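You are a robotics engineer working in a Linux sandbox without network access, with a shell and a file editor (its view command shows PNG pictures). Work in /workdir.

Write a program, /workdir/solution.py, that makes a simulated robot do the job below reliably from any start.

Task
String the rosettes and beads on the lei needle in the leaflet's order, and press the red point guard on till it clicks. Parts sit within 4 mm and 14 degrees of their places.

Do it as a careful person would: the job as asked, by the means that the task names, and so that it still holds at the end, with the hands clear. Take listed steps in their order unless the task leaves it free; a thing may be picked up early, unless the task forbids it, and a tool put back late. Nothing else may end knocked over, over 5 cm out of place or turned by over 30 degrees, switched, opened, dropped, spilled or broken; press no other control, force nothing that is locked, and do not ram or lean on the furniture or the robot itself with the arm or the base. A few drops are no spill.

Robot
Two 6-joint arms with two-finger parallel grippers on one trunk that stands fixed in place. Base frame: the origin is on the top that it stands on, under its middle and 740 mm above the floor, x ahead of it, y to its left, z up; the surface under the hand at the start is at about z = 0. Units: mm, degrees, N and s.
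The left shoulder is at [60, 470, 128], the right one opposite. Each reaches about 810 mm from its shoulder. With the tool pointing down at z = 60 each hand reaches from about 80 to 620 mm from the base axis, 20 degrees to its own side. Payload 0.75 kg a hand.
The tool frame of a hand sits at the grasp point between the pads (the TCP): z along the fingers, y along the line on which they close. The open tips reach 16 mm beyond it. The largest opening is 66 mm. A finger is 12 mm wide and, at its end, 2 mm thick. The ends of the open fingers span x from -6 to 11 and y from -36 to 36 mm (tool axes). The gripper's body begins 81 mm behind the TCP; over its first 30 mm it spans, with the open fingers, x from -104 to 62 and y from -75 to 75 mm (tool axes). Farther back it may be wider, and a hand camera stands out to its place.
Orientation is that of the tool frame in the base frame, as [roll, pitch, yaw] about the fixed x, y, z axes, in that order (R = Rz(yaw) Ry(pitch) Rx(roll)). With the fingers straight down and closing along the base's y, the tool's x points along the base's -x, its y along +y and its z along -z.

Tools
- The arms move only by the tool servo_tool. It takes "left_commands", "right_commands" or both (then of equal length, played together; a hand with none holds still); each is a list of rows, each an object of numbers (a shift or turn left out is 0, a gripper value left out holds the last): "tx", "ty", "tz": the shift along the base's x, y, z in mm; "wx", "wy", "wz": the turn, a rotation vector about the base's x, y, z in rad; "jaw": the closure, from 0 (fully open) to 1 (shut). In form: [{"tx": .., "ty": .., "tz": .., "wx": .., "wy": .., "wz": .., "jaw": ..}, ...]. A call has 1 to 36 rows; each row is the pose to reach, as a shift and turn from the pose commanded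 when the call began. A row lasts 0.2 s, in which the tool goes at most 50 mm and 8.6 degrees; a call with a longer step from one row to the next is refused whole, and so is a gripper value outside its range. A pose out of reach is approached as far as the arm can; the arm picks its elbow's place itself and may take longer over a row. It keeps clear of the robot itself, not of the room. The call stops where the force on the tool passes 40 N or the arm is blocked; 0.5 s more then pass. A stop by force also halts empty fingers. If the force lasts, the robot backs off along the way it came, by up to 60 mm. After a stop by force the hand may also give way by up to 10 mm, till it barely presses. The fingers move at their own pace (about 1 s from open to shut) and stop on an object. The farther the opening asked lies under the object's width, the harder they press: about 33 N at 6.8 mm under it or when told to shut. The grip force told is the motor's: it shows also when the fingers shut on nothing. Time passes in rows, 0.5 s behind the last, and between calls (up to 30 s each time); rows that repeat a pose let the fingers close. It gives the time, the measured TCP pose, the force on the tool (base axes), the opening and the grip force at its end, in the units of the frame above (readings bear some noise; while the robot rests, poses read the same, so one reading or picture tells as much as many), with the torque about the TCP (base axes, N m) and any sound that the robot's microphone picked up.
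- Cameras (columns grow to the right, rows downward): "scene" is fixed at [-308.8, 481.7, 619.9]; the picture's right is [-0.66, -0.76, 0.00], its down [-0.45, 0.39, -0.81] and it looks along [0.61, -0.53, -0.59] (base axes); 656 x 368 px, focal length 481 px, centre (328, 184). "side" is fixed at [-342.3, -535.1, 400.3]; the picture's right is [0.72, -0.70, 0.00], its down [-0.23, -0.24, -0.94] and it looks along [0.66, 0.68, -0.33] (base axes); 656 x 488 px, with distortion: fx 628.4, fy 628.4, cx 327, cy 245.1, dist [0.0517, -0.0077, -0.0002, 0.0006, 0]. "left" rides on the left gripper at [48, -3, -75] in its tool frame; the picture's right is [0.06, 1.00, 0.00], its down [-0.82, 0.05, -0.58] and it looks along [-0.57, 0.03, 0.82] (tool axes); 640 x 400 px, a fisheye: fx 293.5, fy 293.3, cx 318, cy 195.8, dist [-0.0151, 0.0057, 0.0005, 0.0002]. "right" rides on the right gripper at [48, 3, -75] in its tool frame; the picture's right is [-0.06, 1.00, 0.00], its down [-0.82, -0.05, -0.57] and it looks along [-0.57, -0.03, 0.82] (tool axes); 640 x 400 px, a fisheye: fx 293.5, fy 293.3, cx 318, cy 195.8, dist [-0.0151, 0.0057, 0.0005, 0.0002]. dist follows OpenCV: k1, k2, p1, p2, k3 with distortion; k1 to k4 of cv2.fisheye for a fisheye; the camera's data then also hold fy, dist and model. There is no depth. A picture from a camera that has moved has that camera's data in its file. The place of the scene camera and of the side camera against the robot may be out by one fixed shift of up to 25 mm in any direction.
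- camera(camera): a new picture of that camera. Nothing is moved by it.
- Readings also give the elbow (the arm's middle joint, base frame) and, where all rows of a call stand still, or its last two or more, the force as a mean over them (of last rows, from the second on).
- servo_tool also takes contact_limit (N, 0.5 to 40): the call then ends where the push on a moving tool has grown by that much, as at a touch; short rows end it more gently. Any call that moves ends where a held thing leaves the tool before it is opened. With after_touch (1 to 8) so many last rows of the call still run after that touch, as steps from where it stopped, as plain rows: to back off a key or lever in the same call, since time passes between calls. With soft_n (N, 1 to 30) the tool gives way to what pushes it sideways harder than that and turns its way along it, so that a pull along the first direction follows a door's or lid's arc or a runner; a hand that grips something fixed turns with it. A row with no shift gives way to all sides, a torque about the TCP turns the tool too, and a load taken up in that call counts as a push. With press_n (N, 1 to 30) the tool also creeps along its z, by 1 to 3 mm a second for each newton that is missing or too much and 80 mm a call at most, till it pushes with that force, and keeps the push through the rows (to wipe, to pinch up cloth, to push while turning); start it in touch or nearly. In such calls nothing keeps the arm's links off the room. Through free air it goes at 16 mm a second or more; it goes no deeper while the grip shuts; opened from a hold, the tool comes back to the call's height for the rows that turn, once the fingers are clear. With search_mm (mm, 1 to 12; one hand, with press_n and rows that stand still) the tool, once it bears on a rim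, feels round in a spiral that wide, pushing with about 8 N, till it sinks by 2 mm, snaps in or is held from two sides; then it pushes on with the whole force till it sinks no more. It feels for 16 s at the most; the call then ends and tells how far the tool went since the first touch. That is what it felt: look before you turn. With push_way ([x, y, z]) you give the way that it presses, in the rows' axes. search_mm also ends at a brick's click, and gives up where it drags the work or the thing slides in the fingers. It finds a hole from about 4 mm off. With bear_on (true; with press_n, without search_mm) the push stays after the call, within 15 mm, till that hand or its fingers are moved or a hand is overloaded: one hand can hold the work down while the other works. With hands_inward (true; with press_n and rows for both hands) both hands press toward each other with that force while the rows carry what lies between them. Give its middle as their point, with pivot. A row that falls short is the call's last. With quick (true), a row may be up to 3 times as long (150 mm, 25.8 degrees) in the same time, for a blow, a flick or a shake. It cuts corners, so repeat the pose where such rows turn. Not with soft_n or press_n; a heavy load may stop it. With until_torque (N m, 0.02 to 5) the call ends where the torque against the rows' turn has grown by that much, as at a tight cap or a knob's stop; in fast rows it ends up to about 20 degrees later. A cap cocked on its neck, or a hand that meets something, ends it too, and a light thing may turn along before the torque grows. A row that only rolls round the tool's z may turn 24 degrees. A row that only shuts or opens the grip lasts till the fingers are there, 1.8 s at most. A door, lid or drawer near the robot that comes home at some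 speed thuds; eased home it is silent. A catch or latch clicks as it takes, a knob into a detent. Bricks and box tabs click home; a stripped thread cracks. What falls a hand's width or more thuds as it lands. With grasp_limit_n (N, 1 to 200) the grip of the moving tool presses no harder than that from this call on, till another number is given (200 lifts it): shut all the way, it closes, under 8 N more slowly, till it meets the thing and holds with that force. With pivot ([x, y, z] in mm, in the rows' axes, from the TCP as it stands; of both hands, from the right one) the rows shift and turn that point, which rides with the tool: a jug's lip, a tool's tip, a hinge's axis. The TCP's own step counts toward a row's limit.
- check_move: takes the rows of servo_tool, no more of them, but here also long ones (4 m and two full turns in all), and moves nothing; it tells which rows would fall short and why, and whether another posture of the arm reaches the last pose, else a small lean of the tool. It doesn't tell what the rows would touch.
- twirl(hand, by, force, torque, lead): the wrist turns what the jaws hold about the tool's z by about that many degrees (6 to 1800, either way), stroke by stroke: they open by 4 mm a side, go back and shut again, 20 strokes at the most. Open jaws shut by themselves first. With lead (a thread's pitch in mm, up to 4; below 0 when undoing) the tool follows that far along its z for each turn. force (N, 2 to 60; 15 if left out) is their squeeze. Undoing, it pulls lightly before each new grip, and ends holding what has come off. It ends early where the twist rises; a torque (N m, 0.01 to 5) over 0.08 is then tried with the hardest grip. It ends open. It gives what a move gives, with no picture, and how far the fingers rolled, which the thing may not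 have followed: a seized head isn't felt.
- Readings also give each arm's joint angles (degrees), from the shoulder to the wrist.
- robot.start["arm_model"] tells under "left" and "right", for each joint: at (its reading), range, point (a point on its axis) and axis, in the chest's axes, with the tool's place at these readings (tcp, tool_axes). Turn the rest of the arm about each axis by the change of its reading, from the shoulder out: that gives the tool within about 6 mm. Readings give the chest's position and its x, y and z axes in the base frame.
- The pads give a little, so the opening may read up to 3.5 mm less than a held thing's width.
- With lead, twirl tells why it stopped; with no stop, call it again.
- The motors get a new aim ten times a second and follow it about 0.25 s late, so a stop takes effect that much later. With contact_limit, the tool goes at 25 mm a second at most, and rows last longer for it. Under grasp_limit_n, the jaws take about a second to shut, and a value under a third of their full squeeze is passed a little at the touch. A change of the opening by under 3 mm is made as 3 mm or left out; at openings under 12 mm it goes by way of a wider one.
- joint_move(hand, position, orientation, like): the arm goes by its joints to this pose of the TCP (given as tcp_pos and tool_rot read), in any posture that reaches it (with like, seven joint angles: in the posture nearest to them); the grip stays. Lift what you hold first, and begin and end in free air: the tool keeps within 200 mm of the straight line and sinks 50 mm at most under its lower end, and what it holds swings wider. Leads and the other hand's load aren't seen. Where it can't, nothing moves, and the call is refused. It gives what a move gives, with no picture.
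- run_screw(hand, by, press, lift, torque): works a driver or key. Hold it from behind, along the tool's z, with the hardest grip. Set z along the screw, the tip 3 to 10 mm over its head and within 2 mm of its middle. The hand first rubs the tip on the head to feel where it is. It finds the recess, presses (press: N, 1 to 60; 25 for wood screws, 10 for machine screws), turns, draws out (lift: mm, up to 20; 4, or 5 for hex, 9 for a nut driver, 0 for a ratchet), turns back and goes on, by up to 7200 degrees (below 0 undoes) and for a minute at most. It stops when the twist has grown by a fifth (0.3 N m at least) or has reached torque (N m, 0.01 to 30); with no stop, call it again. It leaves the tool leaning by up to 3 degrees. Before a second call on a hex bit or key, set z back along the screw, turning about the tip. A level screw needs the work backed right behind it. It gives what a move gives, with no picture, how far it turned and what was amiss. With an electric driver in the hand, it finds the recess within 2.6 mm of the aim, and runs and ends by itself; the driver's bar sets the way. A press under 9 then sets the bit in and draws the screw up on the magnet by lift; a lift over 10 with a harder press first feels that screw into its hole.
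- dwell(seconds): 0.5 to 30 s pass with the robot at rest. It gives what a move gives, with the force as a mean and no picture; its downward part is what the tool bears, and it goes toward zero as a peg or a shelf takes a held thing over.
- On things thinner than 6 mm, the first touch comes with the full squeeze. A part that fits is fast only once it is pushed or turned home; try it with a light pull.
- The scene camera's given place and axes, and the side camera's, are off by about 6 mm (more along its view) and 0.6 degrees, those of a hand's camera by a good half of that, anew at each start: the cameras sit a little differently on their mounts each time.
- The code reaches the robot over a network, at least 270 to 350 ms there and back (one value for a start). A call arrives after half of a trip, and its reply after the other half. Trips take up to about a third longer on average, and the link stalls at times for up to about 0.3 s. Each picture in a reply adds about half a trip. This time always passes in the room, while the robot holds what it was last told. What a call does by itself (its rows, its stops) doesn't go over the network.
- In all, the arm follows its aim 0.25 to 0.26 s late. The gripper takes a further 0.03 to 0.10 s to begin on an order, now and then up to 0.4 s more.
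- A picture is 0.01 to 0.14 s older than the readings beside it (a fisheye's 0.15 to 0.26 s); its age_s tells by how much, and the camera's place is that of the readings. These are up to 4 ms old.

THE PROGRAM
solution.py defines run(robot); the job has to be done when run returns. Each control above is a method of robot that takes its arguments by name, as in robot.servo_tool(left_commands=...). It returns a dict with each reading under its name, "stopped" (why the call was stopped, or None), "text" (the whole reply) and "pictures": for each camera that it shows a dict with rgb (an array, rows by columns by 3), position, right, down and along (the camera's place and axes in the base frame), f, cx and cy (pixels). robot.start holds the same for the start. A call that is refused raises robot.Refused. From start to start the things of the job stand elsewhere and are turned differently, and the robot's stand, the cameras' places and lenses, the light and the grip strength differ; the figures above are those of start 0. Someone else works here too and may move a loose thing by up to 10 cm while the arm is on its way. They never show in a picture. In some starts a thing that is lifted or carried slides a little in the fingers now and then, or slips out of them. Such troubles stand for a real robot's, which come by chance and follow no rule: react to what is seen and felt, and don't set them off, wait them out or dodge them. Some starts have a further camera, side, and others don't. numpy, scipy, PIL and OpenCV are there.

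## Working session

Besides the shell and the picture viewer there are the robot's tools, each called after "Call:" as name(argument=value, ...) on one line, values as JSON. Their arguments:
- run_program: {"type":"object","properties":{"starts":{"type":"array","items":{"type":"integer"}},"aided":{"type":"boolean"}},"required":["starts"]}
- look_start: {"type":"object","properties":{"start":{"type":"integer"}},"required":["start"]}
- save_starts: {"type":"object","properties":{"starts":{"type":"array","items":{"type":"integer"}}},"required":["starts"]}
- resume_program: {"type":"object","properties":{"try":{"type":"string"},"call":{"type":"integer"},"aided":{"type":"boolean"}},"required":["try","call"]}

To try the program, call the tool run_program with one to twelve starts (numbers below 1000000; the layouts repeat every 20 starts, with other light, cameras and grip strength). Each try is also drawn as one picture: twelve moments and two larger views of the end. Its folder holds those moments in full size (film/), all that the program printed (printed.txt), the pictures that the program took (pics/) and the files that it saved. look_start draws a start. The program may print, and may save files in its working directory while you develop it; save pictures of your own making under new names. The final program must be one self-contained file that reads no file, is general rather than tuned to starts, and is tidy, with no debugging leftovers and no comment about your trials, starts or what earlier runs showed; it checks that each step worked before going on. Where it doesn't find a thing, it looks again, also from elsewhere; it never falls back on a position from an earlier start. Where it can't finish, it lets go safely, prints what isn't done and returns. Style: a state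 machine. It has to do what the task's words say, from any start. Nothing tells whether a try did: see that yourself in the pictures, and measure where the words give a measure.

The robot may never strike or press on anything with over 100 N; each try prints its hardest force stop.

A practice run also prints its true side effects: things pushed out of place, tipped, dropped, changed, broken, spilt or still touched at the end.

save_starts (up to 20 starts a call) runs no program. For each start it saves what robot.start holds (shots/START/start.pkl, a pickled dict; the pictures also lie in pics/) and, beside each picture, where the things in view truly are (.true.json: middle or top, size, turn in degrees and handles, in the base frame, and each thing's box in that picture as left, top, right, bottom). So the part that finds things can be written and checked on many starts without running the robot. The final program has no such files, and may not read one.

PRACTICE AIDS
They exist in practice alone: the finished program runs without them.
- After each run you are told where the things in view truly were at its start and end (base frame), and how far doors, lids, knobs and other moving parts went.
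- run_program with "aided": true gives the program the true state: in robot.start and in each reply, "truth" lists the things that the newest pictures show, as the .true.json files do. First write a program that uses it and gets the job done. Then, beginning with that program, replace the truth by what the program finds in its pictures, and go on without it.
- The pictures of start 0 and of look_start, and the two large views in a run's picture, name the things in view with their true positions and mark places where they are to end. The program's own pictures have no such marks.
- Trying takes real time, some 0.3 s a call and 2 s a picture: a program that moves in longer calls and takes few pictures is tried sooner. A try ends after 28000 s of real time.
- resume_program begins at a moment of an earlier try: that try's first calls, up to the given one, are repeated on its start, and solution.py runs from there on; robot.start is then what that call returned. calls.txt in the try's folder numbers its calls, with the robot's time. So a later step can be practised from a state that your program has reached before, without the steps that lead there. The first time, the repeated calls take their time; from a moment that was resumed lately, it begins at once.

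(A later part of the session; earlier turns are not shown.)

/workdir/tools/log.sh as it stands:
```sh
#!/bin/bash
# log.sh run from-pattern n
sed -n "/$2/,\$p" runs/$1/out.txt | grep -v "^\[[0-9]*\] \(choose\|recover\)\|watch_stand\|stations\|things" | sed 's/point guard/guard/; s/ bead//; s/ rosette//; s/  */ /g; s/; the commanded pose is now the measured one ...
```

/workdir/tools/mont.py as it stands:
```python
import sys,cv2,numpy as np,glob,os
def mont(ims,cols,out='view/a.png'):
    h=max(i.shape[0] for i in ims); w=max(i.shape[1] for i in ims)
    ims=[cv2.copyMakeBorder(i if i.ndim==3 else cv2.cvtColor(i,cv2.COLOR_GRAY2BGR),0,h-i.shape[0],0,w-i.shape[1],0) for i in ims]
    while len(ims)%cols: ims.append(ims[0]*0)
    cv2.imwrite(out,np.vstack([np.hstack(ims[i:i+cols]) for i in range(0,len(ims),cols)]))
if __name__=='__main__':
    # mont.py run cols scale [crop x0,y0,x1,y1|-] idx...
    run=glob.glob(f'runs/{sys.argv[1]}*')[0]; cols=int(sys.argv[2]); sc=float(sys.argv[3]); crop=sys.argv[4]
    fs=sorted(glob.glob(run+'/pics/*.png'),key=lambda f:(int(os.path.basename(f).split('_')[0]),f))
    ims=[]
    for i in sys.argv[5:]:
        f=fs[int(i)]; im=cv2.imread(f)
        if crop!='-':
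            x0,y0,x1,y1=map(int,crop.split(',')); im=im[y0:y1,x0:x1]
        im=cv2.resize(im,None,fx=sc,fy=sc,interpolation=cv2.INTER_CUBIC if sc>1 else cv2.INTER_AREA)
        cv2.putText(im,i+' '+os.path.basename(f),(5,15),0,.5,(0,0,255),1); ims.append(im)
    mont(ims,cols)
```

Call:
run_program(starts=[44,56,49,37,39,40,43,53], aided=true)

```text
start 44: the program ran to its end; ended at 2656 s after 1863 calls; force stops 0; side effects: none; picture: runs/032_start44/film.png
truly, at the start (base frame, mm): large black bead middle [72.0, -231.0, 11.0], turned 55.0 degrees; blue rosette middle [180.0, 235.0, 21.0], turned -90.0 degrees; purple bead middle [296.0, -290.0, 16.0], turned 99.0 degrees; pink rosette middle [180.0, 75.0, 21.0], turned -90.0 degrees; green bead middle [102.0, -334.0, 7.0], turned 91.0 degrees; white rosette middle [180.0, 155.0, 21.0], turned -90.0 degrees; large black bead middle [117.0, -117.0, 20.0], turned 29.0 degrees; pink rosette middle [270.0, 155.0, 21.0], turned -90.0 degrees; purple bead middle [356.0, -267.0, 16.0], turned 179.0 degrees; white rosette middle [270.0, 235.0, 21.0], turned -90.0 degrees; green bead middle [326.0, -39.0, 16.0], turned 101.0 degrees; blue rosette middle [270.0, 75.0, 21.0], turned -90.0 degrees; point guard middle [311.0, -97.0, 16.0], turned 152.0 degrees; lei leaflet middle [498.0, -85.0, 133.0], turned -91.0 degrees; needle stand middle [210.0, -50.0, 103.0], turned -90.0 degrees; lei needle board middle [245.0, -50.0, 12.0], turned -90.0 degrees
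truly, at the end (base frame, mm): large black bead middle [208.0, -48.0, 119.0], turned 81.0 degrees; blue rosette middle [177.0, 236.0, 21.0], turned -90.0 degrees; purple bead middle [209.0, -49.0, 145.0], turned 40.0 degrees; pink rosette middle [209.0, -48.0, 83.0], turned 174.0 degrees; green bead middle [102.0, -334.0, 7.0], turned 91.0 degrees; white rosette middle [209.0, -49.0, 156.0], turned -90.0 degrees; large black bead middle [209.0, -49.0, 46.0], turned -69.0 degrees; pink rosette middle [208.0, -48.0, 134.0], turned -93.0 degrees; purple bead middle [209.0, -48.0, 72.0], turned -96.0 degrees; white rosette middle [209.0, -49.0, 104.0], turned -92.0 degrees; green bead middle [209.0, -49.0, 94.0], turned 35.0 degrees; blue rosette middle [209.0, -49.0, 61.0], turned -89.0 degrees; point guard middle [309.0, -96.0, 16.0], turned -132.0 degrees; teal t-shirt middle [465.0, -606.0, 28.0], its own corners (two of the hem, then the upper outer ends) [[402.0, -588.0, 2.0], [431.0, -675.0, 2.0], [461.0, -702.0, 1.0], [421.0, -524.0, 1.0]], the middle of its top edge [565.0, -627.0, 2.0], 20% lying open; folded teal t-shirt middle [90.0, -775.0, 31.0], turned -89.0 degrees
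Not done: stringing green bead, blue rosette, point guard; pressing the point guard home.

start 56: the program ran to its end; ended at 1621 s after 851 calls; force stops 0; side effects: none; picture: runs/032_start56/film.png
truly, at the start (base frame, mm): large black bead middle [228.0, -161.0, 20.0], turned 131.0 degrees; blue rosette middle [180.0, 335.0, 21.0], turned -90.0 degrees; purple bead middle [227.0, -40.0, 16.0], turned -72.0 degrees; pink rosette middle [180.0, 175.0, 21.0], turned -90.0 degrees; green bead middle [-3.0, -270.0, 7.0], turned -154.0 degrees; white rosette middle [180.0, 255.0, 21.0], turned -90.0 degrees; large black bead middle [277.0, -212.0, 20.0], turned 46.0 degrees; pink rosette middle [270.0, 255.0, 21.0], turned -90.0 degrees; purple bead middle [358.0, -60.0, 16.0], turned 37.0 degrees; white rosette middle [270.0, 335.0, 21.0], turned -90.0 degrees; green bead middle [330.0, 104.0, 16.0], turned -166.0 degrees; blue rosette middle [270.0, 175.0, 21.0], turned -90.0 degrees; point guard middle [401.0, 155.0, 7.0], turned -4.0 degrees; lei leaflet middle [513.0, 13.0, 133.0], turned -91.0 degrees; lei needle board middle [245.0, 50.0, 12.0], turned -90.0 degrees; needle stand middle [210.0, 50.0, 103.0], turned -90.0 degrees
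truly, at the end (base frame, mm): large black bead middle [210.0, 50.0, 119.0], turned 118.0 degrees; blue rosette middle [209.0, 50.0, 178.0], turned -179.0 degrees; purple bead middle [209.0, 50.0, 72.0], turned 22.0 degrees; pink rosette middle [210.0, 50.0, 83.0], turned -90.0 degrees; green bead middle [209.0, 50.0, 167.0], turned -49.0 degrees; white rosette middle [209.0, 50.0, 156.0], turned -175.0 degrees; large black bead middle [210.0, 50.0, 46.0], turned 42.0 degrees; pink rosette middle [210.0, 50.0, 134.0], turned 4.0 degrees; purple bead middle [210.0, 50.0, 145.0], turned 48.0 degrees; white rosette middle [209.0, 50.0, 104.0], turned 6.0 degrees; green bead middle [209.0, 50.0, 94.0], turned -100.0 degrees; blue rosette middle [210.0, 50.0, 61.0], turned 6.0 degrees; point guard middle [401.0, 155.0, 7.0], turned -4.0 degrees; teal t-shirt middle [465.0, -506.0, 28.0], its own corners (two of the hem, then the upper outer ends) [[402.0, -488.0, 2.0], [431.0, -575.0, 2.0], [461.0, -602.0, 1.0], [421.0, -424.0, 1.0]], the middle of its top edge [565.0, -527.0, 2.0], 20% lying open; folded teal t-shirt middle [90.0, -675.0, 31.0], turned -89.0 degrees; folded teal t-shirt middle [100.0, -671.0, 10.0], turned -91.0 degrees
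Not done: stringing point guard; pressing the point guard home.

start 49: the program ran to its end; ended at 1401 s after 838 calls; force stops 0; side effects: none; picture: runs/032_start49/film.png
truly, at the start (base frame, mm): large black bead middle [124.0, -108.0, 20.0], turned 38.0 degrees; blue rosette middle [180.0, 335.0, 21.0], turned -90.0 degrees; purple bead middle [171.0, -44.0, 16.0], turned -105.0 degrees; pink rosette middle [180.0, 175.0, 21.0], turned -90.0 degrees; green bead middle [127.0, -251.0, 16.0], turned 120.0 degrees; white rosette middle [180.0, 255.0, 21.0], turned -90.0 degrees; large black bead middle [228.0, -268.0, 20.0], turned -40.0 degrees; pink rosette middle [270.0, 255.0, 21.0], turned -90.0 degrees; purple bead middle [353.0, 64.0, 16.0], turned 119.0 degrees; white rosette middle [270.0, 335.0, 21.0], turned -90.0 degrees; green bead middle [291.0, 58.0, 16.0], turned -80.0 degrees; blue rosette middle [270.0, 175.0, 21.0], turned -90.0 degrees; point guard middle [389.0, -106.0, 7.0], turned -40.0 degrees; lei leaflet middle [524.0, 40.0, 133.0], turned -90.0 degrees; lei needle board middle [245.0, 50.0, 12.0], turned -90.0 degrees; needle stand middle [210.0, 50.0, 103.0], turned -90.0 degrees
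truly, at the end (base frame, mm): large black bead middle [210.0, 51.0, 119.0], turned 3.0 degrees; blue rosette middle [210.0, 50.0, 178.0], turned 180.0 degrees; purple bead middle [210.0, 51.0, 145.0], turned -108.0 degrees; pink rosette middle [210.0, 50.0, 83.0], turned -89.0 degrees; green bead middle [210.0, 50.0, 94.0], turned 46.0 degrees; white rosette middle [210.0, 50.0, 156.0], turned -179.0 degrees; large black bead middle [209.0, 50.0, 46.0], turned -69.0 degrees; pink rosette middle [210.0, 50.0, 134.0], turned 3.0 degrees; purple bead middle [210.0, 50.0, 72.0], turned -169.0 degrees; white rosette middle [210.0, 50.0, 104.0], turned 10.0 degrees; green bead middle [209.0, 51.0, 167.0], turned 28.0 degrees; blue rosette middle [210.0, 51.0, 61.0], turned 5.0 degrees; point guard middle [210.0, 50.0, 198.0], turned -39.0 degrees; teal t-shirt middle [465.0, -506.0, 28.0], its own corners (two of the hem, then the upper outer ends) [[402.0, -488.0, 2.0], [431.0, -575.0, 2.0], [461.0, -602.0, 1.0], [421.0, -424.0, 1.0]], the middle of its top edge [565.0, -527.0, 2.0], 20% lying open; folded teal t-shirt middle [90.0, -675.0, 31.0], turned -89.0 degrees; folded teal t-shirt middle [100.0, -671.0, 10.0], turned -91.0 degrees
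The lei is strung and the point guard has clicked on.

start 37: the program ran to its end; ended at 1925 s after 1166 calls; force stops 0; side effects: none; picture: runs/032_start37/film.png
truly, at the start (base frame, mm): large black bead middle [337.0, -314.0, 20.0], turned -143.0 degrees; blue rosette middle [180.0, 285.0, 21.0], turned -90.0 degrees; purple bead middle [137.0, -146.0, 16.0], turned 178.0 degrees; pink rosette middle [180.0, 125.0, 21.0], turned -90.0 degrees; green bead middle [207.0, -295.0, 16.0], turned 77.0 degrees; white rosette middle [180.0, 205.0, 21.0], turned -90.0 degrees; large black bead middle [355.0, -254.0, 20.0], turned 165.0 degrees; pink rosette middle [270.0, 205.0, 21.0], turned -90.0 degrees; purple bead middle [298.0, 0.0, 16.0], turned -162.0 degrees; white rosette middle [270.0, 285.0, 21.0], turned -90.0 degrees; green bead middle [387.0, -125.0, 7.0], turned -150.0 degrees; blue rosette middle [270.0, 125.0, 21.0], turned -90.0 degrees; point guard middle [362.0, -40.0, 16.0], turned 20.0 degrees; needle stand middle [210.0, 0.0, 103.0], turned -90.0 degrees; lei needle board middle [245.0, 0.0, 12.0], turned -90.0 degrees; lei leaflet middle [524.0, 14.0, 133.0], turned -91.0 degrees
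truly, at the end (base frame, mm): large black bead middle [210.0, 0.0, 119.0], turned 148.0 degrees; blue rosette middle [210.0, 1.0, 178.0], turned -178.0 degrees; purple bead middle [209.0, 1.0, 72.0], turned 170.0 degrees; pink rosette middle [210.0, 1.0, 83.0], turned -85.0 degrees; green bead middle [210.0, 1.0, 94.0], turned -28.0 degrees; white rosette middle [210.0, 1.0, 104.0], turned -176.0 degrees; large black bead middle [209.0, 1.0, 46.0], turned -126.0 degrees; pink rosette middle [209.0, 0.0, 134.0], turned 15.0 degrees; purple bead middle [209.0, 0.0, 145.0], turned -86.0 degrees; white rosette middle [209.0, 1.0, 156.0], turned 72.0 degrees; green bead middle [210.0, 1.0, 167.0], turned -116.0 degrees; blue rosette middle [210.0, 1.0, 61.0], turned 3.0 degrees; point guard middle [210.0, 1.0, 198.0], turned 177.0 degrees; teal t-shirt middle [465.0, -556.0, 28.0], its own corners (two of the hem, then the upper outer ends) [[402.0, -538.0, 2.0], [431.0, -625.0, 2.0], [461.0, -652.0, 1.0], [421.0, -474.0, 1.0]], the middle of its top edge [565.0, -577.0, 2.0], 20% lying open; folded teal t-shirt middle [90.0, -725.0, 31.0], turned -89.0 degrees; folded teal t-shirt middle [100.0, -721.0, 10.0], turned -91.0 degrees
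The lei is strung and the point guard has clicked on.

start 39: the program ran to its end; ended at 1200 s after 657 calls; force stops 0; side effects: none; picture: runs/032_start39/film.png
truly, at the start (base frame, mm): large black bead middle [70.0, -5.0, 11.0], turned 55.0 degrees; blue rosette middle [180.0, 285.0, 21.0], turned -90.0 degrees; purple bead middle [182.0, -148.0, 16.0], turned 165.0 degrees; pink rosette middle [180.0, 125.0, 21.0], turned -90.0 degrees; green bead middle [204.0, -339.0, 7.0], turned -159.0 degrees; white rosette middle [180.0, 205.0, 21.0], turned -90.0 degrees; large black bead middle [312.0, -260.0, 20.0], turned -70.0 degrees; pink rosette middle [270.0, 205.0, 21.0], turned -90.0 degrees; purple bead middle [318.0, 30.0, 16.0], turned -64.0 degrees; white rosette middle [270.0, 285.0, 21.0], turned -90.0 degrees; green bead middle [307.0, -10.0, 16.0], turned -93.0 degrees; blue rosette middle [270.0, 125.0, 21.0], turned -90.0 degrees; point guard middle [374.0, 61.0, 16.0], turned 171.0 degrees; lei leaflet middle [516.0, 4.0, 133.0], turned -93.0 degrees; lei needle board middle [245.0, 0.0, 12.0], turned -90.0 degrees; needle stand middle [210.0, 0.0, 103.0], turned -90.0 degrees
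truly, at the end (base frame, mm): large black bead middle [70.0, -5.0, 11.0], turned 55.0 degrees; blue rosette middle [179.0, 285.0, 21.0], turned -90.0 degrees; purple bead middle [182.0, -148.0, 16.0], turned 165.0 degrees; pink rosette middle [209.0, 0.0, 83.0], turned -82.0 degrees; green bead middle [204.0, -339.0, 7.0], turned -159.0 degrees; white rosette middle [179.0, 205.0, 21.0], turned -90.0 degrees; large black bead middle [210.0, 1.0, 46.0], turned -136.0 degrees; pink rosette middle [269.0, 205.0, 21.0], turned -90.0 degrees; purple bead middle [209.0, 0.0, 72.0], turned 6.0 degrees; white rosette middle [209.0, 0.0, 105.0], turned -8.0 degrees; green bead middle [209.0, 0.0, 94.0], turned -163.0 degrees; blue rosette middle [210.0, 0.0, 61.0], turned 8.0 degrees; point guard middle [372.0, 62.0, 16.0], turned 163.0 degrees; needle stand middle [209.0, 0.0, 103.0], turned -90.0 degrees; lei needle board middle [244.0, 0.0, 12.0], turned -90.0 degrees; teal t-shirt middle [465.0, -556.0, 28.0], its own corners (two of the hem, then the upper outer ends) [[402.0, -538.0, 2.0], [431.0, -625.0, 2.0], [461.0, -652.0, 1.0], [421.0, -474.0, 1.0]], the middle of its top edge [565.0, -577.0, 2.0], 20% lying open
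Not done: stringing black bead, pink rosette, purple bead, white rosette, green bead, blue rosette, point guard; pressing the point guard home.

start 40: the program ran to its end; ended at 1351 s after 809 calls; force stops 0; side effects: none; picture: runs/032_start40/film.png
truly, at the start (base frame, mm): large black bead middle [265.0, -276.0, 20.0], turned 78.0 degrees; blue rosette middle [180.0, 335.0, 21.0], turned -90.0 degrees; purple bead middle [137.0, -42.0, 16.0], turned 47.0 degrees; pink rosette middle [180.0, 175.0, 21.0], turned -90.0 degrees; green bead middle [181.0, -295.0, 7.0], turned 61.0 degrees; white rosette middle [180.0, 255.0, 21.0], turned -90.0 degrees; large black bead middle [312.0, -226.0, 20.0], turned -68.0 degrees; pink rosette middle [270.0, 255.0, 21.0], turned -90.0 degrees; purple bead middle [386.0, 50.0, 7.0], turned 171.0 degrees; white rosette middle [270.0, 335.0, 21.0], turned -90.0 degrees; green bead middle [313.0, 82.0, 16.0], turned -11.0 degrees; blue rosette middle [270.0, 175.0, 21.0], turned -90.0 degrees; point guard middle [319.0, 134.0, 16.0], turned 54.0 degrees; needle stand middle [210.0, 50.0, 103.0], turned -90.0 degrees; lei needle board middle [245.0, 50.0, 12.0], turned -90.0 degrees; lei leaflet middle [532.0, 118.0, 133.0], turned -90.0 degrees
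truly, at the end (base frame, mm): large black bead middle [209.0, 50.0, 46.0], turned -144.0 degrees; blue rosette middle [210.0, 50.0, 178.0], turned -179.0 degrees; purple bead middle [209.0, 51.0, 72.0], turned 137.0 degrees; pink rosette middle [209.0, 50.0, 83.0], turned -89.0 degrees; green bead middle [209.0, 50.0, 167.0], turned -110.0 degrees; white rosette middle [210.0, 50.0, 156.0], turned -178.0 degrees; large black bead middle [210.0, 50.0, 119.0], turned -71.0 degrees; pink rosette middle [210.0, 50.0, 134.0], turned 4.0 degrees; purple bead middle [210.0, 50.0, 145.0], turned 164.0 degrees; white rosette middle [210.0, 51.0, 104.0], turned 5.0 degrees; green bead middle [210.0, 50.0, 94.0], turned 72.0 degrees; blue rosette middle [210.0, 49.0, 61.0], turned 11.0 degrees; point guard middle [210.0, 50.0, 198.0], turned 141.0 degrees; teal t-shirt middle [465.0, -506.0, 28.0], its own corners (two of the hem, then the upper outer ends) [[402.0, -488.0, 2.0], [431.0, -575.0, 2.0], [461.0, -602.0, 1.0], [421.0, -424.0, 1.0]], the middle of its top edge [565.0, -527.0, 2.0], 20% lying open; folded teal t-shirt middle [90.0, -675.0, 31.0], turned -89.0 degrees; folded teal t-shirt middle [100.0, -671.0, 10.0], turned -91.0 degrees
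The lei is strung and the point guard has clicked on.

start 43: the program ran to its end; ended at 1348 s after 836 calls; force stops 0; side effects: none; picture: runs/032_start43/film.png
truly, at the start (base frame, mm): large black bead middle [196.0, -35.0, 20.0], turned -171.0 degrees; blue rosette middle [180.0, 335.0, 21.0], turned -90.0 degrees; purple bead middle [291.0, -185.0, 16.0], turned -131.0 degrees; pink rosette middle [180.0, 175.0, 21.0], turned -90.0 degrees; green bead middle [116.0, -227.0, 16.0], turned -31.0 degrees; white rosette middle [180.0, 255.0, 21.0], turned -90.0 degrees; large black bead middle [349.0, -244.0, 20.0], turned 166.0 degrees; pink rosette middle [270.0, 255.0, 21.0], turned -90.0 degrees; purple bead middle [290.0, -43.0, 16.0], turned -67.0 degrees; white rosette middle [270.0, 335.0, 21.0], turned -90.0 degrees; green bead middle [389.0, 49.0, 7.0], turned 14.0 degrees; blue rosette middle [270.0, 175.0, 21.0], turned -90.0 degrees; point guard middle [274.0, -108.0, 16.0], turned 125.0 degrees; needle stand middle [210.0, 50.0, 103.0], turned -90.0 degrees; lei needle board middle [245.0, 50.0, 12.0], turned -90.0 degrees; lei leaflet middle [519.0, 52.0, 133.0], turned -90.0 degrees
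truly, at the end (base frame, mm): large black bead middle [210.0, 50.0, 119.0], turned -112.0 degrees; blue rosette middle [210.0, 50.0, 178.0], turned -179.0 degrees; pink rosette middle [210.0, 50.0, 83.0], turned -90.0 degrees; green bead middle [209.0, 50.0, 94.0], turned 82.0 degrees; white rosette middle [210.0, 51.0, 156.0], turned -177.0 degrees; large black bead middle [209.0, 50.0, 46.0], turned -171.0 degrees; pink rosette middle [210.0, 50.0, 134.0], turned 5.0 degrees; purple bead middle [209.0, 50.0, 72.0], turned -5.0 degrees; white rosette middle [210.0, 50.0, 104.0], turned 7.0 degrees; green bead middle [210.0, 50.0, 167.0], turned 12.0 degrees; blue rosette middle [210.0, 50.0, 61.0], turned 0.0 degrees; point guard middle [210.0, 50.0, 198.0], turned -84.0 degrees; teal t-shirt middle [465.0, -506.0, 28.0], its own corners (two of the hem, then the upper outer ends) [[402.0, -488.0, 2.0], [431.0, -575.0, 2.0], [461.0, -602.0, 1.0], [421.0, -424.0, 1.0]], the middle of its top edge [565.0, -527.0, 2.0], 20% lying open; folded teal t-shirt middle [90.0, -675.0, 31.0], turned -89.0 degrees; folded teal t-shirt middle [100.0, -671.0, 10.0], turned -91.0 degrees
The lei is strung and the point guard has clicked on.

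start 53: the program ran to its end; ended at 1382 s after 903 calls; force stops 0; side effects: none; picture: runs/032_start53/film.png
truly, at the start (base frame, mm): large black bead middle [332.0, -358.0, 20.0], turned 150.0 degrees; blue rosette middle [280.0, 185.0, 21.0], turned -90.0 degrees; purple bead middle [230.0, -182.0, 16.0], turned 88.0 degrees; pink rosette middle [280.0, 25.0, 21.0], turned -90.0 degrees; green bead middle [199.0, -490.0, 7.0], turned -2.0 degrees; white rosette middle [280.0, 105.0, 21.0], turned -90.0 degrees; large black bead middle [223.0, -273.0, 20.0], turned 128.0 degrees; pink rosette middle [370.0, 105.0, 21.0], turned -90.0 degrees; purple bead middle [486.0, -151.0, 7.0], turned 18.0 degrees; white rosette middle [370.0, 185.0, 21.0], turned -90.0 degrees; green bead middle [453.0, -248.0, 16.0], turned -112.0 degrees; blue rosette middle [370.0, 25.0, 21.0], turned -90.0 degrees; point guard middle [403.0, -88.0, 16.0], turned -7.0 degrees; needle stand middle [310.0, -100.0, 103.0], turned -90.0 degrees; lei needle board middle [345.0, -100.0, 12.0], turned -90.0 degrees; lei leaflet middle [620.0, -58.0, 133.0], turned -90.0 degrees
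truly, at the end (base frame, mm): large black bead middle [309.0, -100.0, 46.0], turned -70.0 degrees; blue rosette middle [309.0, -101.0, 178.0], turned -128.0 degrees; purple bead middle [309.0, -100.0, 72.0], turned 88.0 degrees; pink rosette middle [309.0, -100.0, 83.0], turned -109.0 degrees; green bead middle [310.0, -100.0, 167.0], turned -155.0 degrees; white rosette middle [309.0, -100.0, 104.0], turned -85.0 degrees; large black bead middle [309.0, -100.0, 119.0], turned 176.0 degrees; pink rosette middle [310.0, -100.0, 134.0], turned -105.0 degrees; purple bead middle [309.0, -101.0, 145.0], turned 22.0 degrees; white rosette middle [309.0, -101.0, 156.0], turned -109.0 degrees; green bead middle [309.0, -100.0, 94.0], turned -179.0 degrees; blue rosette middle [309.0, -100.0, 61.0], turned -84.0 degrees; point guard middle [309.0, -100.0, 198.0], turned -150.0 degrees; teal t-shirt middle [565.0, -656.0, 28.0], its own corners (two of the hem, then the upper outer ends) [[502.0, -638.0, 2.0], [531.0, -725.0, 2.0], [561.0, -752.0, 1.0], [521.0, -574.0, 1.0]], the middle of its top edge [665.0, -677.0, 2.0], 20% lying open
The lei is strung and the point guard has clicked on.
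```

```bash
cd /workdir; tools/log.sh 032_start39 "inspect 6\|search 6" 70
```

```text
[446] inspect 6 black right h150 l30 u30.0 [72 -7 10]
 inspect v[80, 81] black: d[1.9 -1.8 0.9] tilt 2 fit 1.06 n[60, 56] m[1, 1] s0.98 | err [4 -4.3 -0.2] true [70 -5 11] tilt 180
[453] inspect 6 black right h128 l30 u30.0 [74 -9 11]
 inspect v[82, 83] black: NONE ('1.45', [60, 60])
 inspect v[82, 83] black: d[-1.4 3 -7.8] tilt 53 fit 0.43 n[60, 60] m[1, 1] s0.98 | err [3.7 -5.1 -0.8] true [70 -5 11] tilt 180
[457] inspect 6 black left h-135 l30 uNone [74 -10 10]
 inspect v[84, 85] black: d[0.1 2.5 -0] tilt 2 fit 0.37 n[59, 60] m[1, 1] s0.97 | err [3.8 -2.5 -0.8] true [70 -5 11] tilt 180
[464] inspect 6 black left h142 l30 u30.0 [74 -8 10]
 inspect v[86, 87] black: d[0.3 -1.9 -3.3] tilt 1 fit 0.14 n[49, 48] m[1, 1] s0.97 | err [4.1 -4.4 -4.1] true [70 -5 11] tilt 180
[469] inspect 6 black right h142 l30 u30.0 [74 -9 7]
>>> Setback: the left hand has no clear way to [300 480 320].
[471] inspect 6 black left h-142 l30 u30.0 [74 -9 7]
 inspect v[88, 89] black: d[-0.3 1.7 2.9] tilt 1 fit 0.38 n[60, 55] m[1, 1] s0.97 | err [3.8 -2.7 -1.1] true [70 -5 11] tilt 180
[476] inspect 6 black right h-142 l30 u30.0 [74 -8 10]
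 inspect v[90, 91] black: d[-0.3 1.2 -0.2] tilt 2 fit 0.46 n[48, 52] m[1, 1] s0.98 | err [3.4 -1.5 -1.3] true [70 -5 11] tilt 180
[483] inspect 6 black right h120 l30 u30.0 [73 -7 10]
 inspect v[92, 93] black: d[-0.2 -3.4 0.7] tilt 53 fit 0.51 n[60, 60] m[1, 1] s0.98 | err [3.2 -4.9 -0.7] true [70 -5 11] tilt 180
[488] inspect 6 black right h-135 l30 uNone [73 -10 10]
 inspect v[94, 95] black: NONE None
>>> Setback: the black is no longer where it was.
[494] search 6 
[502] inspect 6 black left h150 l30 u30.0 [72 -8 12]
 inspect v[100, 101] black: d[2 -1.6 -4] tilt 55 fit 1.12 n[48, 53] m[1, 1] s0.95 | err [4.4 -4.2 -3.4] true [70 -5 11] tilt 180
[508] inspect 6 black left h120 l30 uNone [74 -9 8]
>>> Setback: the left hand has no room to look round [77 -14 16].
[512] inspect 6 black left h-135 l30 uNone [74 -9 8]
 inspect v[103, 104] black: d[-0.5 2.1 4] tilt 2 fit 0.40 n[59, 60] m[1, 1] s0.96 | err [4 -2.1 0.6] true [70 -5 11] tilt 180
[517] inspect 6 black right h150 l30 u30.0 [74 -7 12]
 inspect v[105, 106] black: d[-0.3 -2.2 -1.6] tilt 55 fit 0.37 n[60, 59] m[1, 1] s0.98 | err [3.7 -4.2 -1.1] true [70 -5 11] tilt 180
[524] inspect 6 black right h-135 l30 uNone [74 -9 10]
 inspect v[107, 108] black: d[-0.7 2.7 -3.1] tilt 2 fit 0.09 n[45, 46] m[1, 1] s1.00 | err [3 -1.6 -4.1] true [70 -5 11] tilt 180
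[529] inspect 6 black right h112 l30 u30.0 [73 -7 7]
 inspect v[109, 110] black: d[0.1 -3.5 3.1] tilt 3 fit 0.43 n[60, 60] m[1, 1] s0.99 | err [3.1 -5.1 -1] true [70 -5 11] tilt 180
[534] inspect 6 black left h142 l30 u30.0 [73 -10 10]
 inspect v[111, 112] black: d[1.3 0.5 -1.8] tilt 1 fit 1.06 n[50, 49] m[1, 1] s0.97 | err [4.4 -4.5 -2.8] true [70 -5 11] tilt 180
>>> Setback: no grasp of the black has led anywhere.
[542] inspect 6 black right h142 l30 u30.0 [74 -10 8]
 inspect v[113, 114] black: d[-0.6 0 2.1] tilt 51 fit 0.97 n[60, 56] m[1, 1] s0.98 | err [3.8 -4.5 -0.8] true [70 -5 11] tilt 180
[549] inspect 6 black left h-135 l30 uNone [74 -10 10]
 inspect v[115, 116] black: d[0.2 2.2 0.6] tilt 2 fit 0.41 n[60, 60] m[1, 1] s0.96 | err [4 -2.3 -0.1] true [70 -5 11] tilt 180
[556] inspect 6 black left h142 l30 u30.0 [74 -7 11]
 inspect v[117, 118] black: d[0.4 -1.9 -3.3] tilt 0 fit 0.22 n[49, 48] m[1, 1] s0.97 | err [4.3 -4.3 -3.5] true [70 -5 11] tilt 180
[561] inspect 6 black right h120 l30 u30.0 [74 -9 8]
>>> Setback: the left hand has no clear way to [300 480 320].
[563] inspect 6 black right h142 l30 u30.0 [74 -9 8]
>>> Setback: the left hand has no clear way to [300 480 320].
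[564] inspect 6 black left h-142 l30 u30.0 [74 -9 8]
 inspect v[119, 120] black: d[-0.5 1.6 2.5] tilt 1 fit 0.42 n[59, 55] m[1, 1] s0.97 | err [3.9 -2.7 -1] true [70 -5 11] tilt 180
[568] inspect 6 black right h-142 l30 u30.0 [74 -8 10]
 inspect v[121, 122] black: d[-0.5 1 -1.5] tilt 2 fit 0.28 n[51, 51] m[1, 1] s0.99 | err [3.4 -1.7 -2.5] true [70 -5 11] tilt 180
[575] inspect 6 black left h135 l30 u30.0 [73 -7 9]
 inspect v[123, 124] black: d[1 -2.9 -0.9] tilt 0 fit 0.28 n[46, 45] m[1, 1] s0.97 | err [4.4 -4.6 -3.3] true [70 -5 11] tilt 180
[582] inspect 6 black right h112 l30 u30.0 [74 -10 8]
>>> Setback: the left hand has no clear way to [300 480 320].
[584] inspect 6 black left h112 l30 u30.0 [74 -10 8]
>>> Setback: the left hand has no room to look round [76 -14 17].
[588] inspect 6 black right h-135 l30 u30.0 [74 -10 8]
>>> Setback: the left hand has no clear way to [300 480 320].
 OOR ['left hand out of reach, approached as far as the arm can: row 3 (row 3: joint 5 at its end (1 is at the shoulder); short by 9.0 mm and 0.0 degrees)'] [84 53 33 3 1
>>> Setback: the left arm fell short of a pose.
 OOR ['left hand out of reach, approached as far as the arm can: row 2 (row 2: joint 5 at its end (1 is at the shoulder); short by 10.0 mm and 0.0 degrees)'] [84 52 33 3 
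>>> Setback: the left arm fell short of a pose.
 OOR ['left hand out of reach, approached as far as the arm can: row 1 (row 1: joint 5 at its end (1 is at the shoulder); short by 5.0 mm and 0.0 degrees)'] [84 51 34 3 1
>>> Setback: the left arm fell short of a pose.
 OOR ['left hand out of reach, approached as far as the arm can: row 1 (row 1: joint 5 at its end (1 is at the shoulder); short by 5.0 mm and 0.0 degrees)'] [84 51 34 3 1
>>> Setback: the left arm fell short of a pose.
[592] give_up 6 
 OOR ['left hand out of reach, approached as far as the arm can: row 1 (row 1: joint 5 at its end (1 is at the shoulder); short by 5.0 mm and 0.0 degrees)'] [84 50 35 3 1
>>> While clearing the hands: the left arm fell short of a pose.
>>> While clearing the hands: the left hand has no clear way to [300 480 320].
```

```bash
cd /workdir && tools/log.sh 032_start56 "inspect 12\|search 12" 60; grep -c . runs/032_start56/out.txt; grep "things" runs/032_start56/out.txt | cut -c1-700
```

```text
[692] inspect 12 guard left h45 l30 u30.0 [398 158 7]
 inspect v[119, 120] guard: d[-0.9 -2.7 -0.6] tilt 85 fit 0.09 n[60, 60] m[0, 0] s0.99 | err [-3.9 0.4 -0.1] true [401 155 7] tilt 90
>>> Setback: no hand can get at the guard.
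[697] search 12 
[702] inspect 12 guard left h45 l30 u30.0 [397 158 10]
 inspect v[123, 124] guard: d[-0 -2 -4.3] tilt 86 fit 0.23 n[60, 60] m[0, 0] s0.99 | err [-3.8 0.5 -0.9] true [401 155 7] tilt 90
>>> Setback: no hand can get at the guard.
[708] search 12 
[713] inspect 12 guard left h45 l30 u30.0 [397 158 10]
 inspect v[127, 128] guard: d[-0.2 -2.1 -2.7] tilt 84 fit 0.16 n[60, 60] m[0, 0] s0.99 | err [-3.9 0.4 0.4] true [401 155 7] tilt 90
>>> Setback: no hand can get at the guard.
[719] search 12 
[724] inspect 12 guard left h45 l30 u30.0 [398 158 10]
 inspect v[131, 132] guard: d[-0.5 -2.2 -3.8] tilt 86 fit 0.09 n[60, 60] m[0, 0] s0.99 | err [-3.9 0.6 -0.8] true [401 155 7] tilt 90
>>> Setback: no hand can get at the guard.
[730] search 12 
[735] inspect 12 guard left h45 l30 u30.0 [397 158 10]
 inspect v[135, 136] guard: d[0.4 -2.3 -4.1] tilt 86 fit 0.11 n[60, 60] m[0, 0] s0.99 | err [-3.8 0.6 -1] true [401 155 7] tilt 90
>>> Setback: no hand can get at the guard.
[741] search 12 
[746] inspect 12 guard left h45 l30 u30.0 [398 158 9]
 inspect v[139, 140] guard: d[-1.1 -2.2 -2.4] tilt 85 fit 0.14 n[60, 60] m[0, 0] s0.99 | err [-3.9 0.5 -0.1] true [401 155 7] tilt 90
>>> Setback: no hand can get at the guard.
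[752] search 12 
[757] inspect 12 guard left h45 l30 u30.0 [397 158 9]
 inspect v[143, 144] guard: d[-0.4 -2.1 -2.6] tilt 85 fit 0.09 n[60, 60] m[0, 0] s0.99 | err [-3.9 0.4 -0.1] true [401 155 7] tilt 90
>>> Setback: no hand can get at the guard.
[763] search 12 
[768] inspect 12 guard left h45 l30 u30.0 [398 157 11]
 inspect v[147, 148] guard: d[-0.6 -1.4 -3.5] tilt 86 fit 0.09 n[60, 60] m[0, 0] s0.99 | err [-4 0.7 0.1] true [401 155 7] tilt 90
>>> Setback: no hand can get at the guard.
[774] search 12 
[787] inspect 12 guard left h45 l30 u30.0 [398 158 9]
 inspect v[155, 156] guard: d[-0.8 -2.5 -2.6] tilt 85 fit 0.07 n[60, 60] m[0, 0] s0.99 | err [-3.8 0.4 -0.2] true [401 155 7] tilt 90
>>> Setback: no hand can get at the guard.
[793] search 12 
[798] inspect 12 guard left h45 l30 u30.0 [397 158 10]
 inspect v[159, 160] guard: d[-0.3 -2.4 -2.8] tilt 94 fit 0.18 n[60, 60] m[0, 0] s0.99 | err [-4 0.6 0.1] true [401 155 7] tilt 90
>>> Setback: no hand can get at the guard.
[804] search 12 
[809] inspect 12 guard left h45 l30 u30.0 [398 158 10]
 inspect v[163, 164] guard: d[-0.6 -1.9 -4] tilt 85 fit 0.11 n[60, 60] m[0, 0] s0.99 | err [-4 0.6 -0.9] true [401 155 7] tilt 90
>>> Setback: no hand can get at the guard.
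[815] search 12 
[820] inspect 12 guard left h45 l30 u30.0 [397 158 11]
 inspect v[167, 168] guard: d[-0.1 -2.5 -3.6] tilt 85 fit 0.09 n[60, 60] m[0, 0] s0.98 | err [-3.9 0.5 0.8] true [401 155 7] tilt 90
>>> Setback: no hand can get at the guard.
[826] search 12 
[831] inspect 12 guard left h45 l30 u30.0 [397 158 10]
 inspect v[171, 172] guard: d[-0.1 -2.2 -3.6] tilt 86 fit 0.20 n[60, 60] m[0, 0] s0.99 | err [-3.8 0.5 -0.7] true [401 155 7] tilt 90
>>> Setback: no hand can get at the guard.
[836] give_up 12 
>>> Not done: stringing guard; pressing the point guard home.
real time 2687 cpu 110
282
    things [('point gua', 397, 158, 7), ('green bea', 326, 105, 15), ('pink rose', 266, 257, 19), ('white ros', 265, 335, 21), ('purple be', 224, -39, 16), ('blue rose', 266, 176, 20), ('purple be', 356, -58, 15), ('black bea', 226, -160, 18), ('white ros', 176, 255, 23), ('pink rose', 177, 177, 18), ('black bea', 275, -211, 18), ('blue rose', 175, 336, 19), ('green bea', -2, -271, 9)] [206.44  51.13  19.99]
```

```bash
cd /workdir && tools/log.sh 032_start44 "inspect 10\|search 10" 90
```

```text
[672] search 10 
[703] inspect 10 green right h-158 l30 u30.0 [111 -332 6]
 inspect v[122, 123] green: d[1 0.6 -0.5] tilt 3 fit 0.29 n[60, 60] m[1, 1] s0.99 | err [10.3 2.7 -1.7] true [102 -334 7] tilt 0
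[707] inspect 10 green right h-180 l30 u30.0 [112 -331 5]
 OOR ["right hand out of reach, approached as far as the arm can: row 3 (row 3: the arm would meet the robot's body; short by 17.0 mm and 6.0 degrees)"] [37 -10 138 13 82
 inspect v[124, 125] green: d[0.2 -0.5 -0] tilt 2 fit 0.17 n[60, 60] m[1, 1] s1.00 | err [10.5 2.2 -1.7] true [102 -334 7] tilt 0
[712] inspect 10 green right h-150 l30 u30.0 [112 -332 5]
 inspect v[126, 127] green: d[0 1 0.6] tilt 2 fit 0.28 n[60, 60] m[1, 1] s0.99 | err [10.5 3.2 -1.1] true [102 -334 7] tilt 0
[716] inspect 10 green right h-172 l30 u30.0 [112 -331 6]
 OOR ["right hand out of reach, approached as far as the arm can: row 3 (row 3: the arm would meet the robot's body; short by 10.0 mm and 3.0 degrees)"] [38 -8 138 11 81 
 inspect v[128, 129] green: d[0.2 -0.7 -0.2] tilt 1 fit 0.39 n[60, 60] m[1, 1] s0.99 | err [10.7 2.5 -1.3] true [102 -334 7] tilt 0
[721] inspect 10 green right h-180 l30 u30.0 [113 -332 6]
 OOR ["right hand out of reach, approached as far as the arm can: row 1 (row 1: the arm would meet the robot's body; short by 10.0 mm and 2.0 degrees)"] [32 -8 139 13 79 
 inspect v[130, 131] green: d[-0.2 -0.2 -0.4] tilt 3 fit 0.18 n[60, 60] m[1, 1] s1.00 | err [10.5 2.3 -1.8] true [102 -334 7] tilt 0
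[726] inspect 10 green right h-150 l30 u30.0 [112 -332 5]
 inspect v[132, 133] green: d[-0.4 0.7 0.5] tilt 2 fit 0.17 n[60, 60] m[1, 1] s0.99 | err [10.1 2.9 -1.3] true [102 -334 7] tilt 0
[730] inspect 10 green right h-150 l30 u30.0 [112 -331 6]
 inspect v[134, 135] green: d[0.1 0 -0.3] tilt 4 fit 0.19 n[60, 60] m[1, 1] s1.00 | err [10.2 3 -1.6] true [102 -334 7] tilt 0
[734] inspect 10 green right h-180 l36 u30.0 [112 -331 5]
 OOR ["right hand out of reach, approached as far as the arm can: row 4 (row 4: the arm would meet the robot's body; short by 7.0 mm and 3.0 degrees)"] [34 -5 137 13 82 2
 inspect v[136, 137] green: d[-0.3 -0.8 -0.8] tilt 3 fit 0.22 n[60, 60] m[1, 1] s1.00 | err [10 2.1 -2.4] true [102 -334 7] tilt 0
[739] inspect 10 green right h30 l-30 uNone [112 -332 5]
 inspect v[138, 139] green: d[-2.7 -0.6 3.2] tilt 3 fit 0.23 n[60, 60] m[1, 1] s0.99 | err [7.2 1.6 0.8] true [102 -334 7] tilt 0
[744] inspect 10 green right h15 l-30 uNone [109 -332 8]
 OOR ["right hand out of reach, approached as far as the arm can: row 2 (row 2: the arm would meet the robot's body; short by 21.0 mm and 1.0 degrees)"] [44 -10 138 12 84
 OOR ["right hand out of reach, approached as far as the arm can: row 1 (row 1: the arm would meet the robot's body; short by 13.0 mm and 2.0 degrees)"] [44 -10 138 12 84
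 inspect v[140, 141] green: d[0.9 0.8 1.2] tilt 47 fit 1.16 n[60, 60] m[1, 1] s0.99 | err [8.1 2.3 2] true [102 -334 7] tilt 0
[750] inspect 10 green right h0 l-30 uNone [110 -332 9]
 inspect v[142, 143] green: d[-0.9 0.1 -1.3] tilt 7 fit 0.39 n[60, 58] m[1, 1] s0.99 | err [7.2 2.4 0.7] true [102 -334 7] tilt 0
[754] inspect 10 green right h30 l-30 uNone [109 -332 8]
 inspect v[144, 145] green: d[0.5 -0.7 0.6] tilt 3 fit 0.37 n[60, 60] m[1, 1] s0.98 | err [7.6 1.7 1.3] true [102 -334 7] tilt 0
[758] inspect 10 green right h30 l-30 uNone [110 -332 8]
 inspect v[146, 147] green: d[-0.3 -0.2 -0.6] tilt 7 fit 0.29 n[60, 60] m[1, 1] s0.99 | err [7.3 1.6 0.7] true [102 -334 7] tilt 0
[762] inspect 10 green right h0 l-30 uNone [109 -332 8]
 inspect v[148, 149] green: d[0.2 1.1 0.7] tilt 3 fit 0.44 n[60, 60] m[1, 1] s0.98 | err [7.5 2.7 1.4] true [102 -334 7] tilt 0
[766] inspect 10 green right h0 l-30 uNone [109 -331 8]
 inspect v[150, 151] green: d[-1 -0.4 -1.4] tilt 7 fit 0.41 n[60, 60] m[1, 1] s1.00 | err [6.5 2.3 0] true [102 -334 7] tilt 0
[770] inspect 10 green right h-135 l30 u30.0 [108 -332 7]
 inspect v[152, 153] green: d[3.7 1.2 -1] tilt 1 fit 0.18 n[60, 60] m[1, 1] s0.98 | err [10.2 3.5 -0.9] true [102 -334 7] tilt 0
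>>> Setback: no grasp of the green has led anywhere.
[776] inspect 10 green right h-158 l30 u30.0 [112 -331 6]
 inspect v[154, 155] green: d[0.1 -0.6 -0.7] tilt 2 fit 0.44 n[60, 60] m[1, 1] s0.99 | err [10.3 2.9 -1.7] true [102 -334 7] tilt 0
[780] inspect 10 green right h-180 l30 u30.0 [112 -331 5]
 OOR ["right hand out of reach, approached as far as the arm can: row 3 (row 3: the arm would meet the robot's body; short by 13.0 mm and 4.0 degrees)"] [37 -7 138 13 81 
 inspect v[156, 157] green: d[0.4 -0.7 0.5] tilt 3 fit 0.17 n[60, 60] m[1, 1] s0.99 | err [10.7 2.1 -1.2] true [102 -334 7] tilt 0
[785] inspect 10 green right h-158 l30 u30.0 [113 -332 6]
 inspect v[158, 159] green: d[-0.3 0.8 0.2] tilt 2 fit 0.44 n[60, 60] m[1, 1] s0.99 | err [10.4 2.9 -1] true [102 -334 7] tilt 0
[789] inspect 10 green right h-150 l30 u30.0 [112 -331 6]
 inspect v[160, 161] green: d[-0.2 0.1 -0.8] tilt 3 fit 0.30 n[60, 60] m[1, 1] s0.99 | err [10.2 3 -1.8] true [102 -334 7] tilt 0
[793] inspect 10 green right h-180 l30 u30.0 [112 -331 5]
 OOR ["right hand out of reach, approached as far as the arm can: row 3 (row 3: the arm would meet the robot's body; short by 4.0 mm and 2.0 degrees)"] [38 -8 138 12 80 2
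 inspect v[162, 163] green: d[0.4 -0.7 -0] tilt 1 fit 0.21 n[60, 60] m[1, 1] s1.00 | err [10.5 2.3 -1.8] true [102 -334 7] tilt 0
[798] inspect 10 green right h-180 l36 u30.0 [113 -332 5]
 OOR ["right hand out of reach, approached as far as the arm can: row 1 (row 1: the arm would meet the robot's body; short by 17.0 mm and 3.0 degrees)"] [30 -8 139 15 80 
 inspect v[164, 165] green: d[-0.2 -0 0.5] tilt 1 fit 0.13 n[60, 60] m[1, 1] s0.99 | err [10.4 2.3 -1.3] true [102 -334 7] tilt 0
[803] inspect 10 green right h-150 l30 u30.0 [112 -332 6]
 inspect v[166, 167] green: d[-0.1 0.8 -0.4] tilt 3 fit 0.14 n[60, 60] m[1, 1] s0.99 | err [10.3 3.1 -1.7] true [102 -334 7] tilt 0
[807] inspect 10 green right h-180 l30 u30.0 [112 -331 5]
 OOR ["right hand out of reach, approached as far as the arm can: row 4 (row 4: the arm would meet the robot's body; short by 18.0 mm and 7.0 degrees)"] [38 -8 138 12 81 
 inspect v[168, 169] green: d[0.3 -0.8 0] tilt 2 fit 0.14 n[60, 60] m[1, 1] s1.00 | err [10.6 2.2 -1.7] true [102 -334 7] tilt 0
[812] inspect 10 green right h15 l-30 uNone [113 -332 5]
 OOR ["right hand out of reach, approached as far as the arm can: row 2 (row 2: the arm would meet the robot's body; short by 17.0 mm and 0.0 degrees)"] [43 -10 137 11 84
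 inspect v[170, 171] green: d[-3.6 -0.4 1.9] tilt 3 fit 0.39 n[60, 60] m[1, 1] s1.00 | err [7 1.8 0.3] true [102 -334 7] tilt 0
[818] inspect 10 green right h30 l-30 uNone [109 -332 7]
 inspect v[172, 173] green: d[0.4 -0.1 1.2] tilt 3 fit 0.42 n[60, 60] m[1, 1] s0.98 | err [7.5 1.7 1.4] true [102 -334 7] tilt 0
[822] inspect 10 green right h15 l-30 uNone [109 -332 8]
 OOR ["right hand out of reach, approached as far as the arm can: row 2 (row 2: the arm would meet the robot's body; short by 20.0 mm and 0.0 degrees)"] [44 -12 139 13 83
 OOR ["right hand out of reach, approached as far as the arm can: row 1 (row 1: the arm would meet the robot's body; short by 13.0 mm and 0.0 degrees)"] [44 -12 139 13 83
 inspect v[174, 175] green: d[0.5 0.8 0.6] tilt 50 fit 1.17 n[60, 60] m[1, 1] s0.98 | err [8 2.5 2.1] true [102 -334 7] tilt 0
[828] inspect 10 green right h0 l-30 uNone [110 -332 9]
 inspect v[176, 177] green: d[-1 0.1 -1.5] tilt 7 fit 0.48 n[60, 60] m[1, 1] s0.99 | err [7 2.6 0.6] true [102 -334 7] tilt 0
[832] inspect 10 green right h-135 l30 u30.0 [109 -331 8]
 inspect v[178, 179] green: d[3 0.7 -2.3] tilt 2 fit 0.21 n[60, 60] m[1, 1] s0.99 | err [9.9 3.3 -1.7] true [102 -334 7] tilt 0
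[837] inspect 10 green right h30 l-30 uNone [112 -331 5]
 inspect v[180, 181] green: d[-2.9 -2.1 2.1] tilt 1 fit 0.28 n[60, 60] m[1, 1] s1.00 | err [7.1 1.2 0.4] true [102 -334 7] tilt 0
[842] inspect 10 green right h0 l-30 uNone [109 -333 7]
 OOR ["right hand out of reach, approached as far as the arm can: row 2 (row 2: the arm would meet the robot's body; short by 3.0 mm and 0.0 degrees)"] [39 -16 140 17 83 
 inspect v[182, 183] green: NONE ('1.27', [60, 60])
 inspect v[182, 183] green: NONE ('1.26', [60, 60])
>>> Setback: the green is no longer where it was.
[848] search 10 
[865] inspect 10 green right h-105 l30 u30.0 [111 -331 9]
 inspect v[192, 193] green: d[0.4 0.7 -3.1] tilt 2 fit 0.35 n[60, 60] m[1, 1] s1.00 | err [9.5 3.9 -1.2] true [102 -334 7] tilt 0
>>> Setback: no grasp of the green has led anywhere.
[870] inspect 10 green right h-158 l30 u30.0 [112 -330 6]
 inspect v[194, 195] green: d[1 -0.9 0.5] tilt 0 fit 0.16 n[60, 60] m[1, 1] s0.99 | err [10.5 3 -0.7] true [102 -334 7] tilt 0
[874] inspect 10 green right h-180 l30 u30.0 [113 -331 6]
 OOR ["right hand out of reach, approached as far as the arm can: row 3 (row 3: the arm would meet the robot's body; short by 9.0 mm and 3.0 degrees)"] [37 -8 138 12 82 2
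 inspect v[196, 197] green: d[-0.5 -1 -2.3] tilt 3 fit 0.15 n[60, 60] m[1, 1] s1.00 | err [10.1 1.9 -3] true [102 -334 7] tilt 0
[879] inspect 10 green right h-150 l30 u30.0 [112 -332 4]
```

```bash
cd /workdir && cat dev/exp6.py dev/res.py dev/resume.txt; cat tools/crops.py; sed -n 1,60p tools/data.py; ls runs/032_start39 runs/032_start39/film
```

```text
def run(robot):
    job = Job(robot); S = []
    with open('/workdir/runs/030_start24/job.pkl', 'rb') as fh:
        while True:
            try: S.append(pickle.load(fh))
            except EOFError: break
    s = next(s for s in S if s[0] >= 668); arm = job.arms[1]; arm.errors = s[2]['arms'][1][0]
    job.go(arm, np.array([230., -330, 300]), attitude(90, 0), 33)
    out = []; first = True
    for place in ([111.5, -331, 7], [149, -369, 9], [60, -320, 7], [10, -330, 7], [200, -440, 7]):
      for heading in HEADINGS:
        for lean in (45, 30, 15, 0):
            gr = Grasp(arm, Thing(GREEN, np.array(place, float), UP), heading, lean, 30.)
            q = arm.chain.solve(gr.tcp(), gr.rot())
            if q is None: continue
            down = Room(arm, None, [], []).rise(q, 250)[::-1]
            path = np.vstack([np.linspace(arm.joints(), down[0], 12)[1:], down[1:]])
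            P, R = arm.chain.pose(path - arm.bend(path))
            rows = [dict(zip(("tx", "ty", "tz", "wx", "wy", "wz"), map(float, np.r_[p - arm.aim[0], turn_vector(r @ arm.aim[1].T)]))) for p, r in zip(P, R)]
            try: rep = robot.check_move(right_commands=rows)
            except robot.Refused as e: rep = dict(text='REFUSED %s' % e)
            out.append((place, heading, lean, path - arm.bend(path), rep['text']))
            if first: builtins.print({k: v for k, v in rep.items() if k != 'pictures'}); first = False
    pickle.dump(out, open('chk.pkl', 'wb'))
def run(robot):
    d, call = open('/workdir/dev/resume.txt').read().split()[:2]; call = int(call); d = '/workdir/' + d
    st = pickle.load(open(d + '/start.pkl', 'rb')); pickle.dump(st, open('start.pkl', 'wb')); now = robot.start
    class R0: start = st
    job = Job(R0); snap = None
    with open(d + '/job.pkl', 'rb') as fh:
        while True:
            try: c, name, s = pickle.load(fh)
            except EOFError: break
            if c == call and snap is None: snap = name, s
    restore(job, snap[1]); CALLS[0] = call
    for a in job.arms:
        a.robot = robot; a.squeeze = 0
        if a.hand + '_tcp_pos' in now: _note(a, now)
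    job.survey_, job.survey = job.survey, getattr(job, snap[0]); t = time.time()
    job.run(); pr('real time %.0f cpu %.0f' % (time.time() - t, time.process_time()))
runs/025_start21 14 37 0 0
import sys,pickle,cv2,numpy as np,glob
sys.path.insert(0,'/workdir/tools'); from mont import mont
# crops.py run cols scale crop idx...   (views.pkl)
run=sorted(glob.glob(f'/workdir/runs/{sys.argv[1]}*'))[0]; cols=int(sys.argv[2]); sc=float(sys.argv[3]); crop=sys.argv[4]
V=[]
with open(run+'/views.pkl','rb') as f:
    while True:
        try: V.append(pickle.load(f))
        except EOFError: break
ims=[]
for i in map(int,sys.argv[5:] or range(len(V))):
    v=V[i]; im=cv2.imdecode(v['pic']['rgb'],1)[:,:,::-1]
    if crop!='-':
        x0,y0,x1,y1=map(int,crop.split(',')); im=im[y0:y1,x0:x1]
    im=cv2.resize(im,None,fx=sc,fy=sc,interpolation=cv2.INTER_CUBIC if sc>1 else cv2.INTER_AREA).copy()
    cv2.putText(im,'%d %s w%.1f'%(i,v['tag'].split('<')[0],v['width']),(5,15),0,0.5,(0,0,255),1); ims.append(im)
mont(ims,cols,'/workdir/view/a.png')
import sys,pickle,glob,os,json
sys.path.insert(0,'/workdir/tools'); sys.path.insert(0,'/workdir')
import sol; from sol import *
from mont import mont
np.set_printoptions(suppress=True,linewidth=200,precision=2)
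class Fake:
    class Refused(Exception): pass
    def __init__(s,start): s.start=start
def rundir(run): return sorted(glob.glob(f'/workdir/runs/{run}*'))[0] if not os.path.isdir(f'/workdir/runs/{run}') else f'/workdir/runs/{run}'
def load(run,limit=10**9,calibrated=False):
    d=rundir(run); robot=Fake(pickle.load(open(d+'/start.pkl','rb'))); arms={h:Arm(robot,h) for h in HANDS}; views=[]
    with open(d+'/views.pkl','rb') as f:
        while len(views)<limit:
            try: r=pickle.load(f)
            except EOFError: break
            a=arms[r['hand']]; a.q=r['q']; a.width=r['width']; r['pic']['rgb']=cv2.imdecode(r['pic']['rgb'],1)
            if calibrated: a.errors=r['errors']
            v=View(a,r['pic']); v.truth=r['truth']; v.tag=r['tag']; v.note=r['note']; v.index=len(views); views.append(v)
    return robot,arms,views
def bgr(v): return np.ascontiguousarray(v.rgb[...,::-1])
def label(im,t): cv2.putText(im,str(t),(5,15),0,.5,(0,0,255),1); return im
def layout(n):
    T={}
    for f in glob.glob(f'/workdir/shots/{n%20}/pics/*.true.json'):
        for t in json.load(open(f))['things']: T[(t['name'],tuple(t['centre']))]=t
    return list(T.values())
runs/032_start39:
calls.txt
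film
film.png
job.pkl
meas.pkl
out.txt
pics
printed.txt
solution.py
start.pkl
trace.txt
views.pkl

runs/032_start39/film:
00_0s.png
01_47s.png
02_106s.png
03_137s.png
04_204s.png
05_288s.png
06_405s.png
07_557s.png
08_774s.png
09_915s.png
10_1076s.png
11_1200s.png
```

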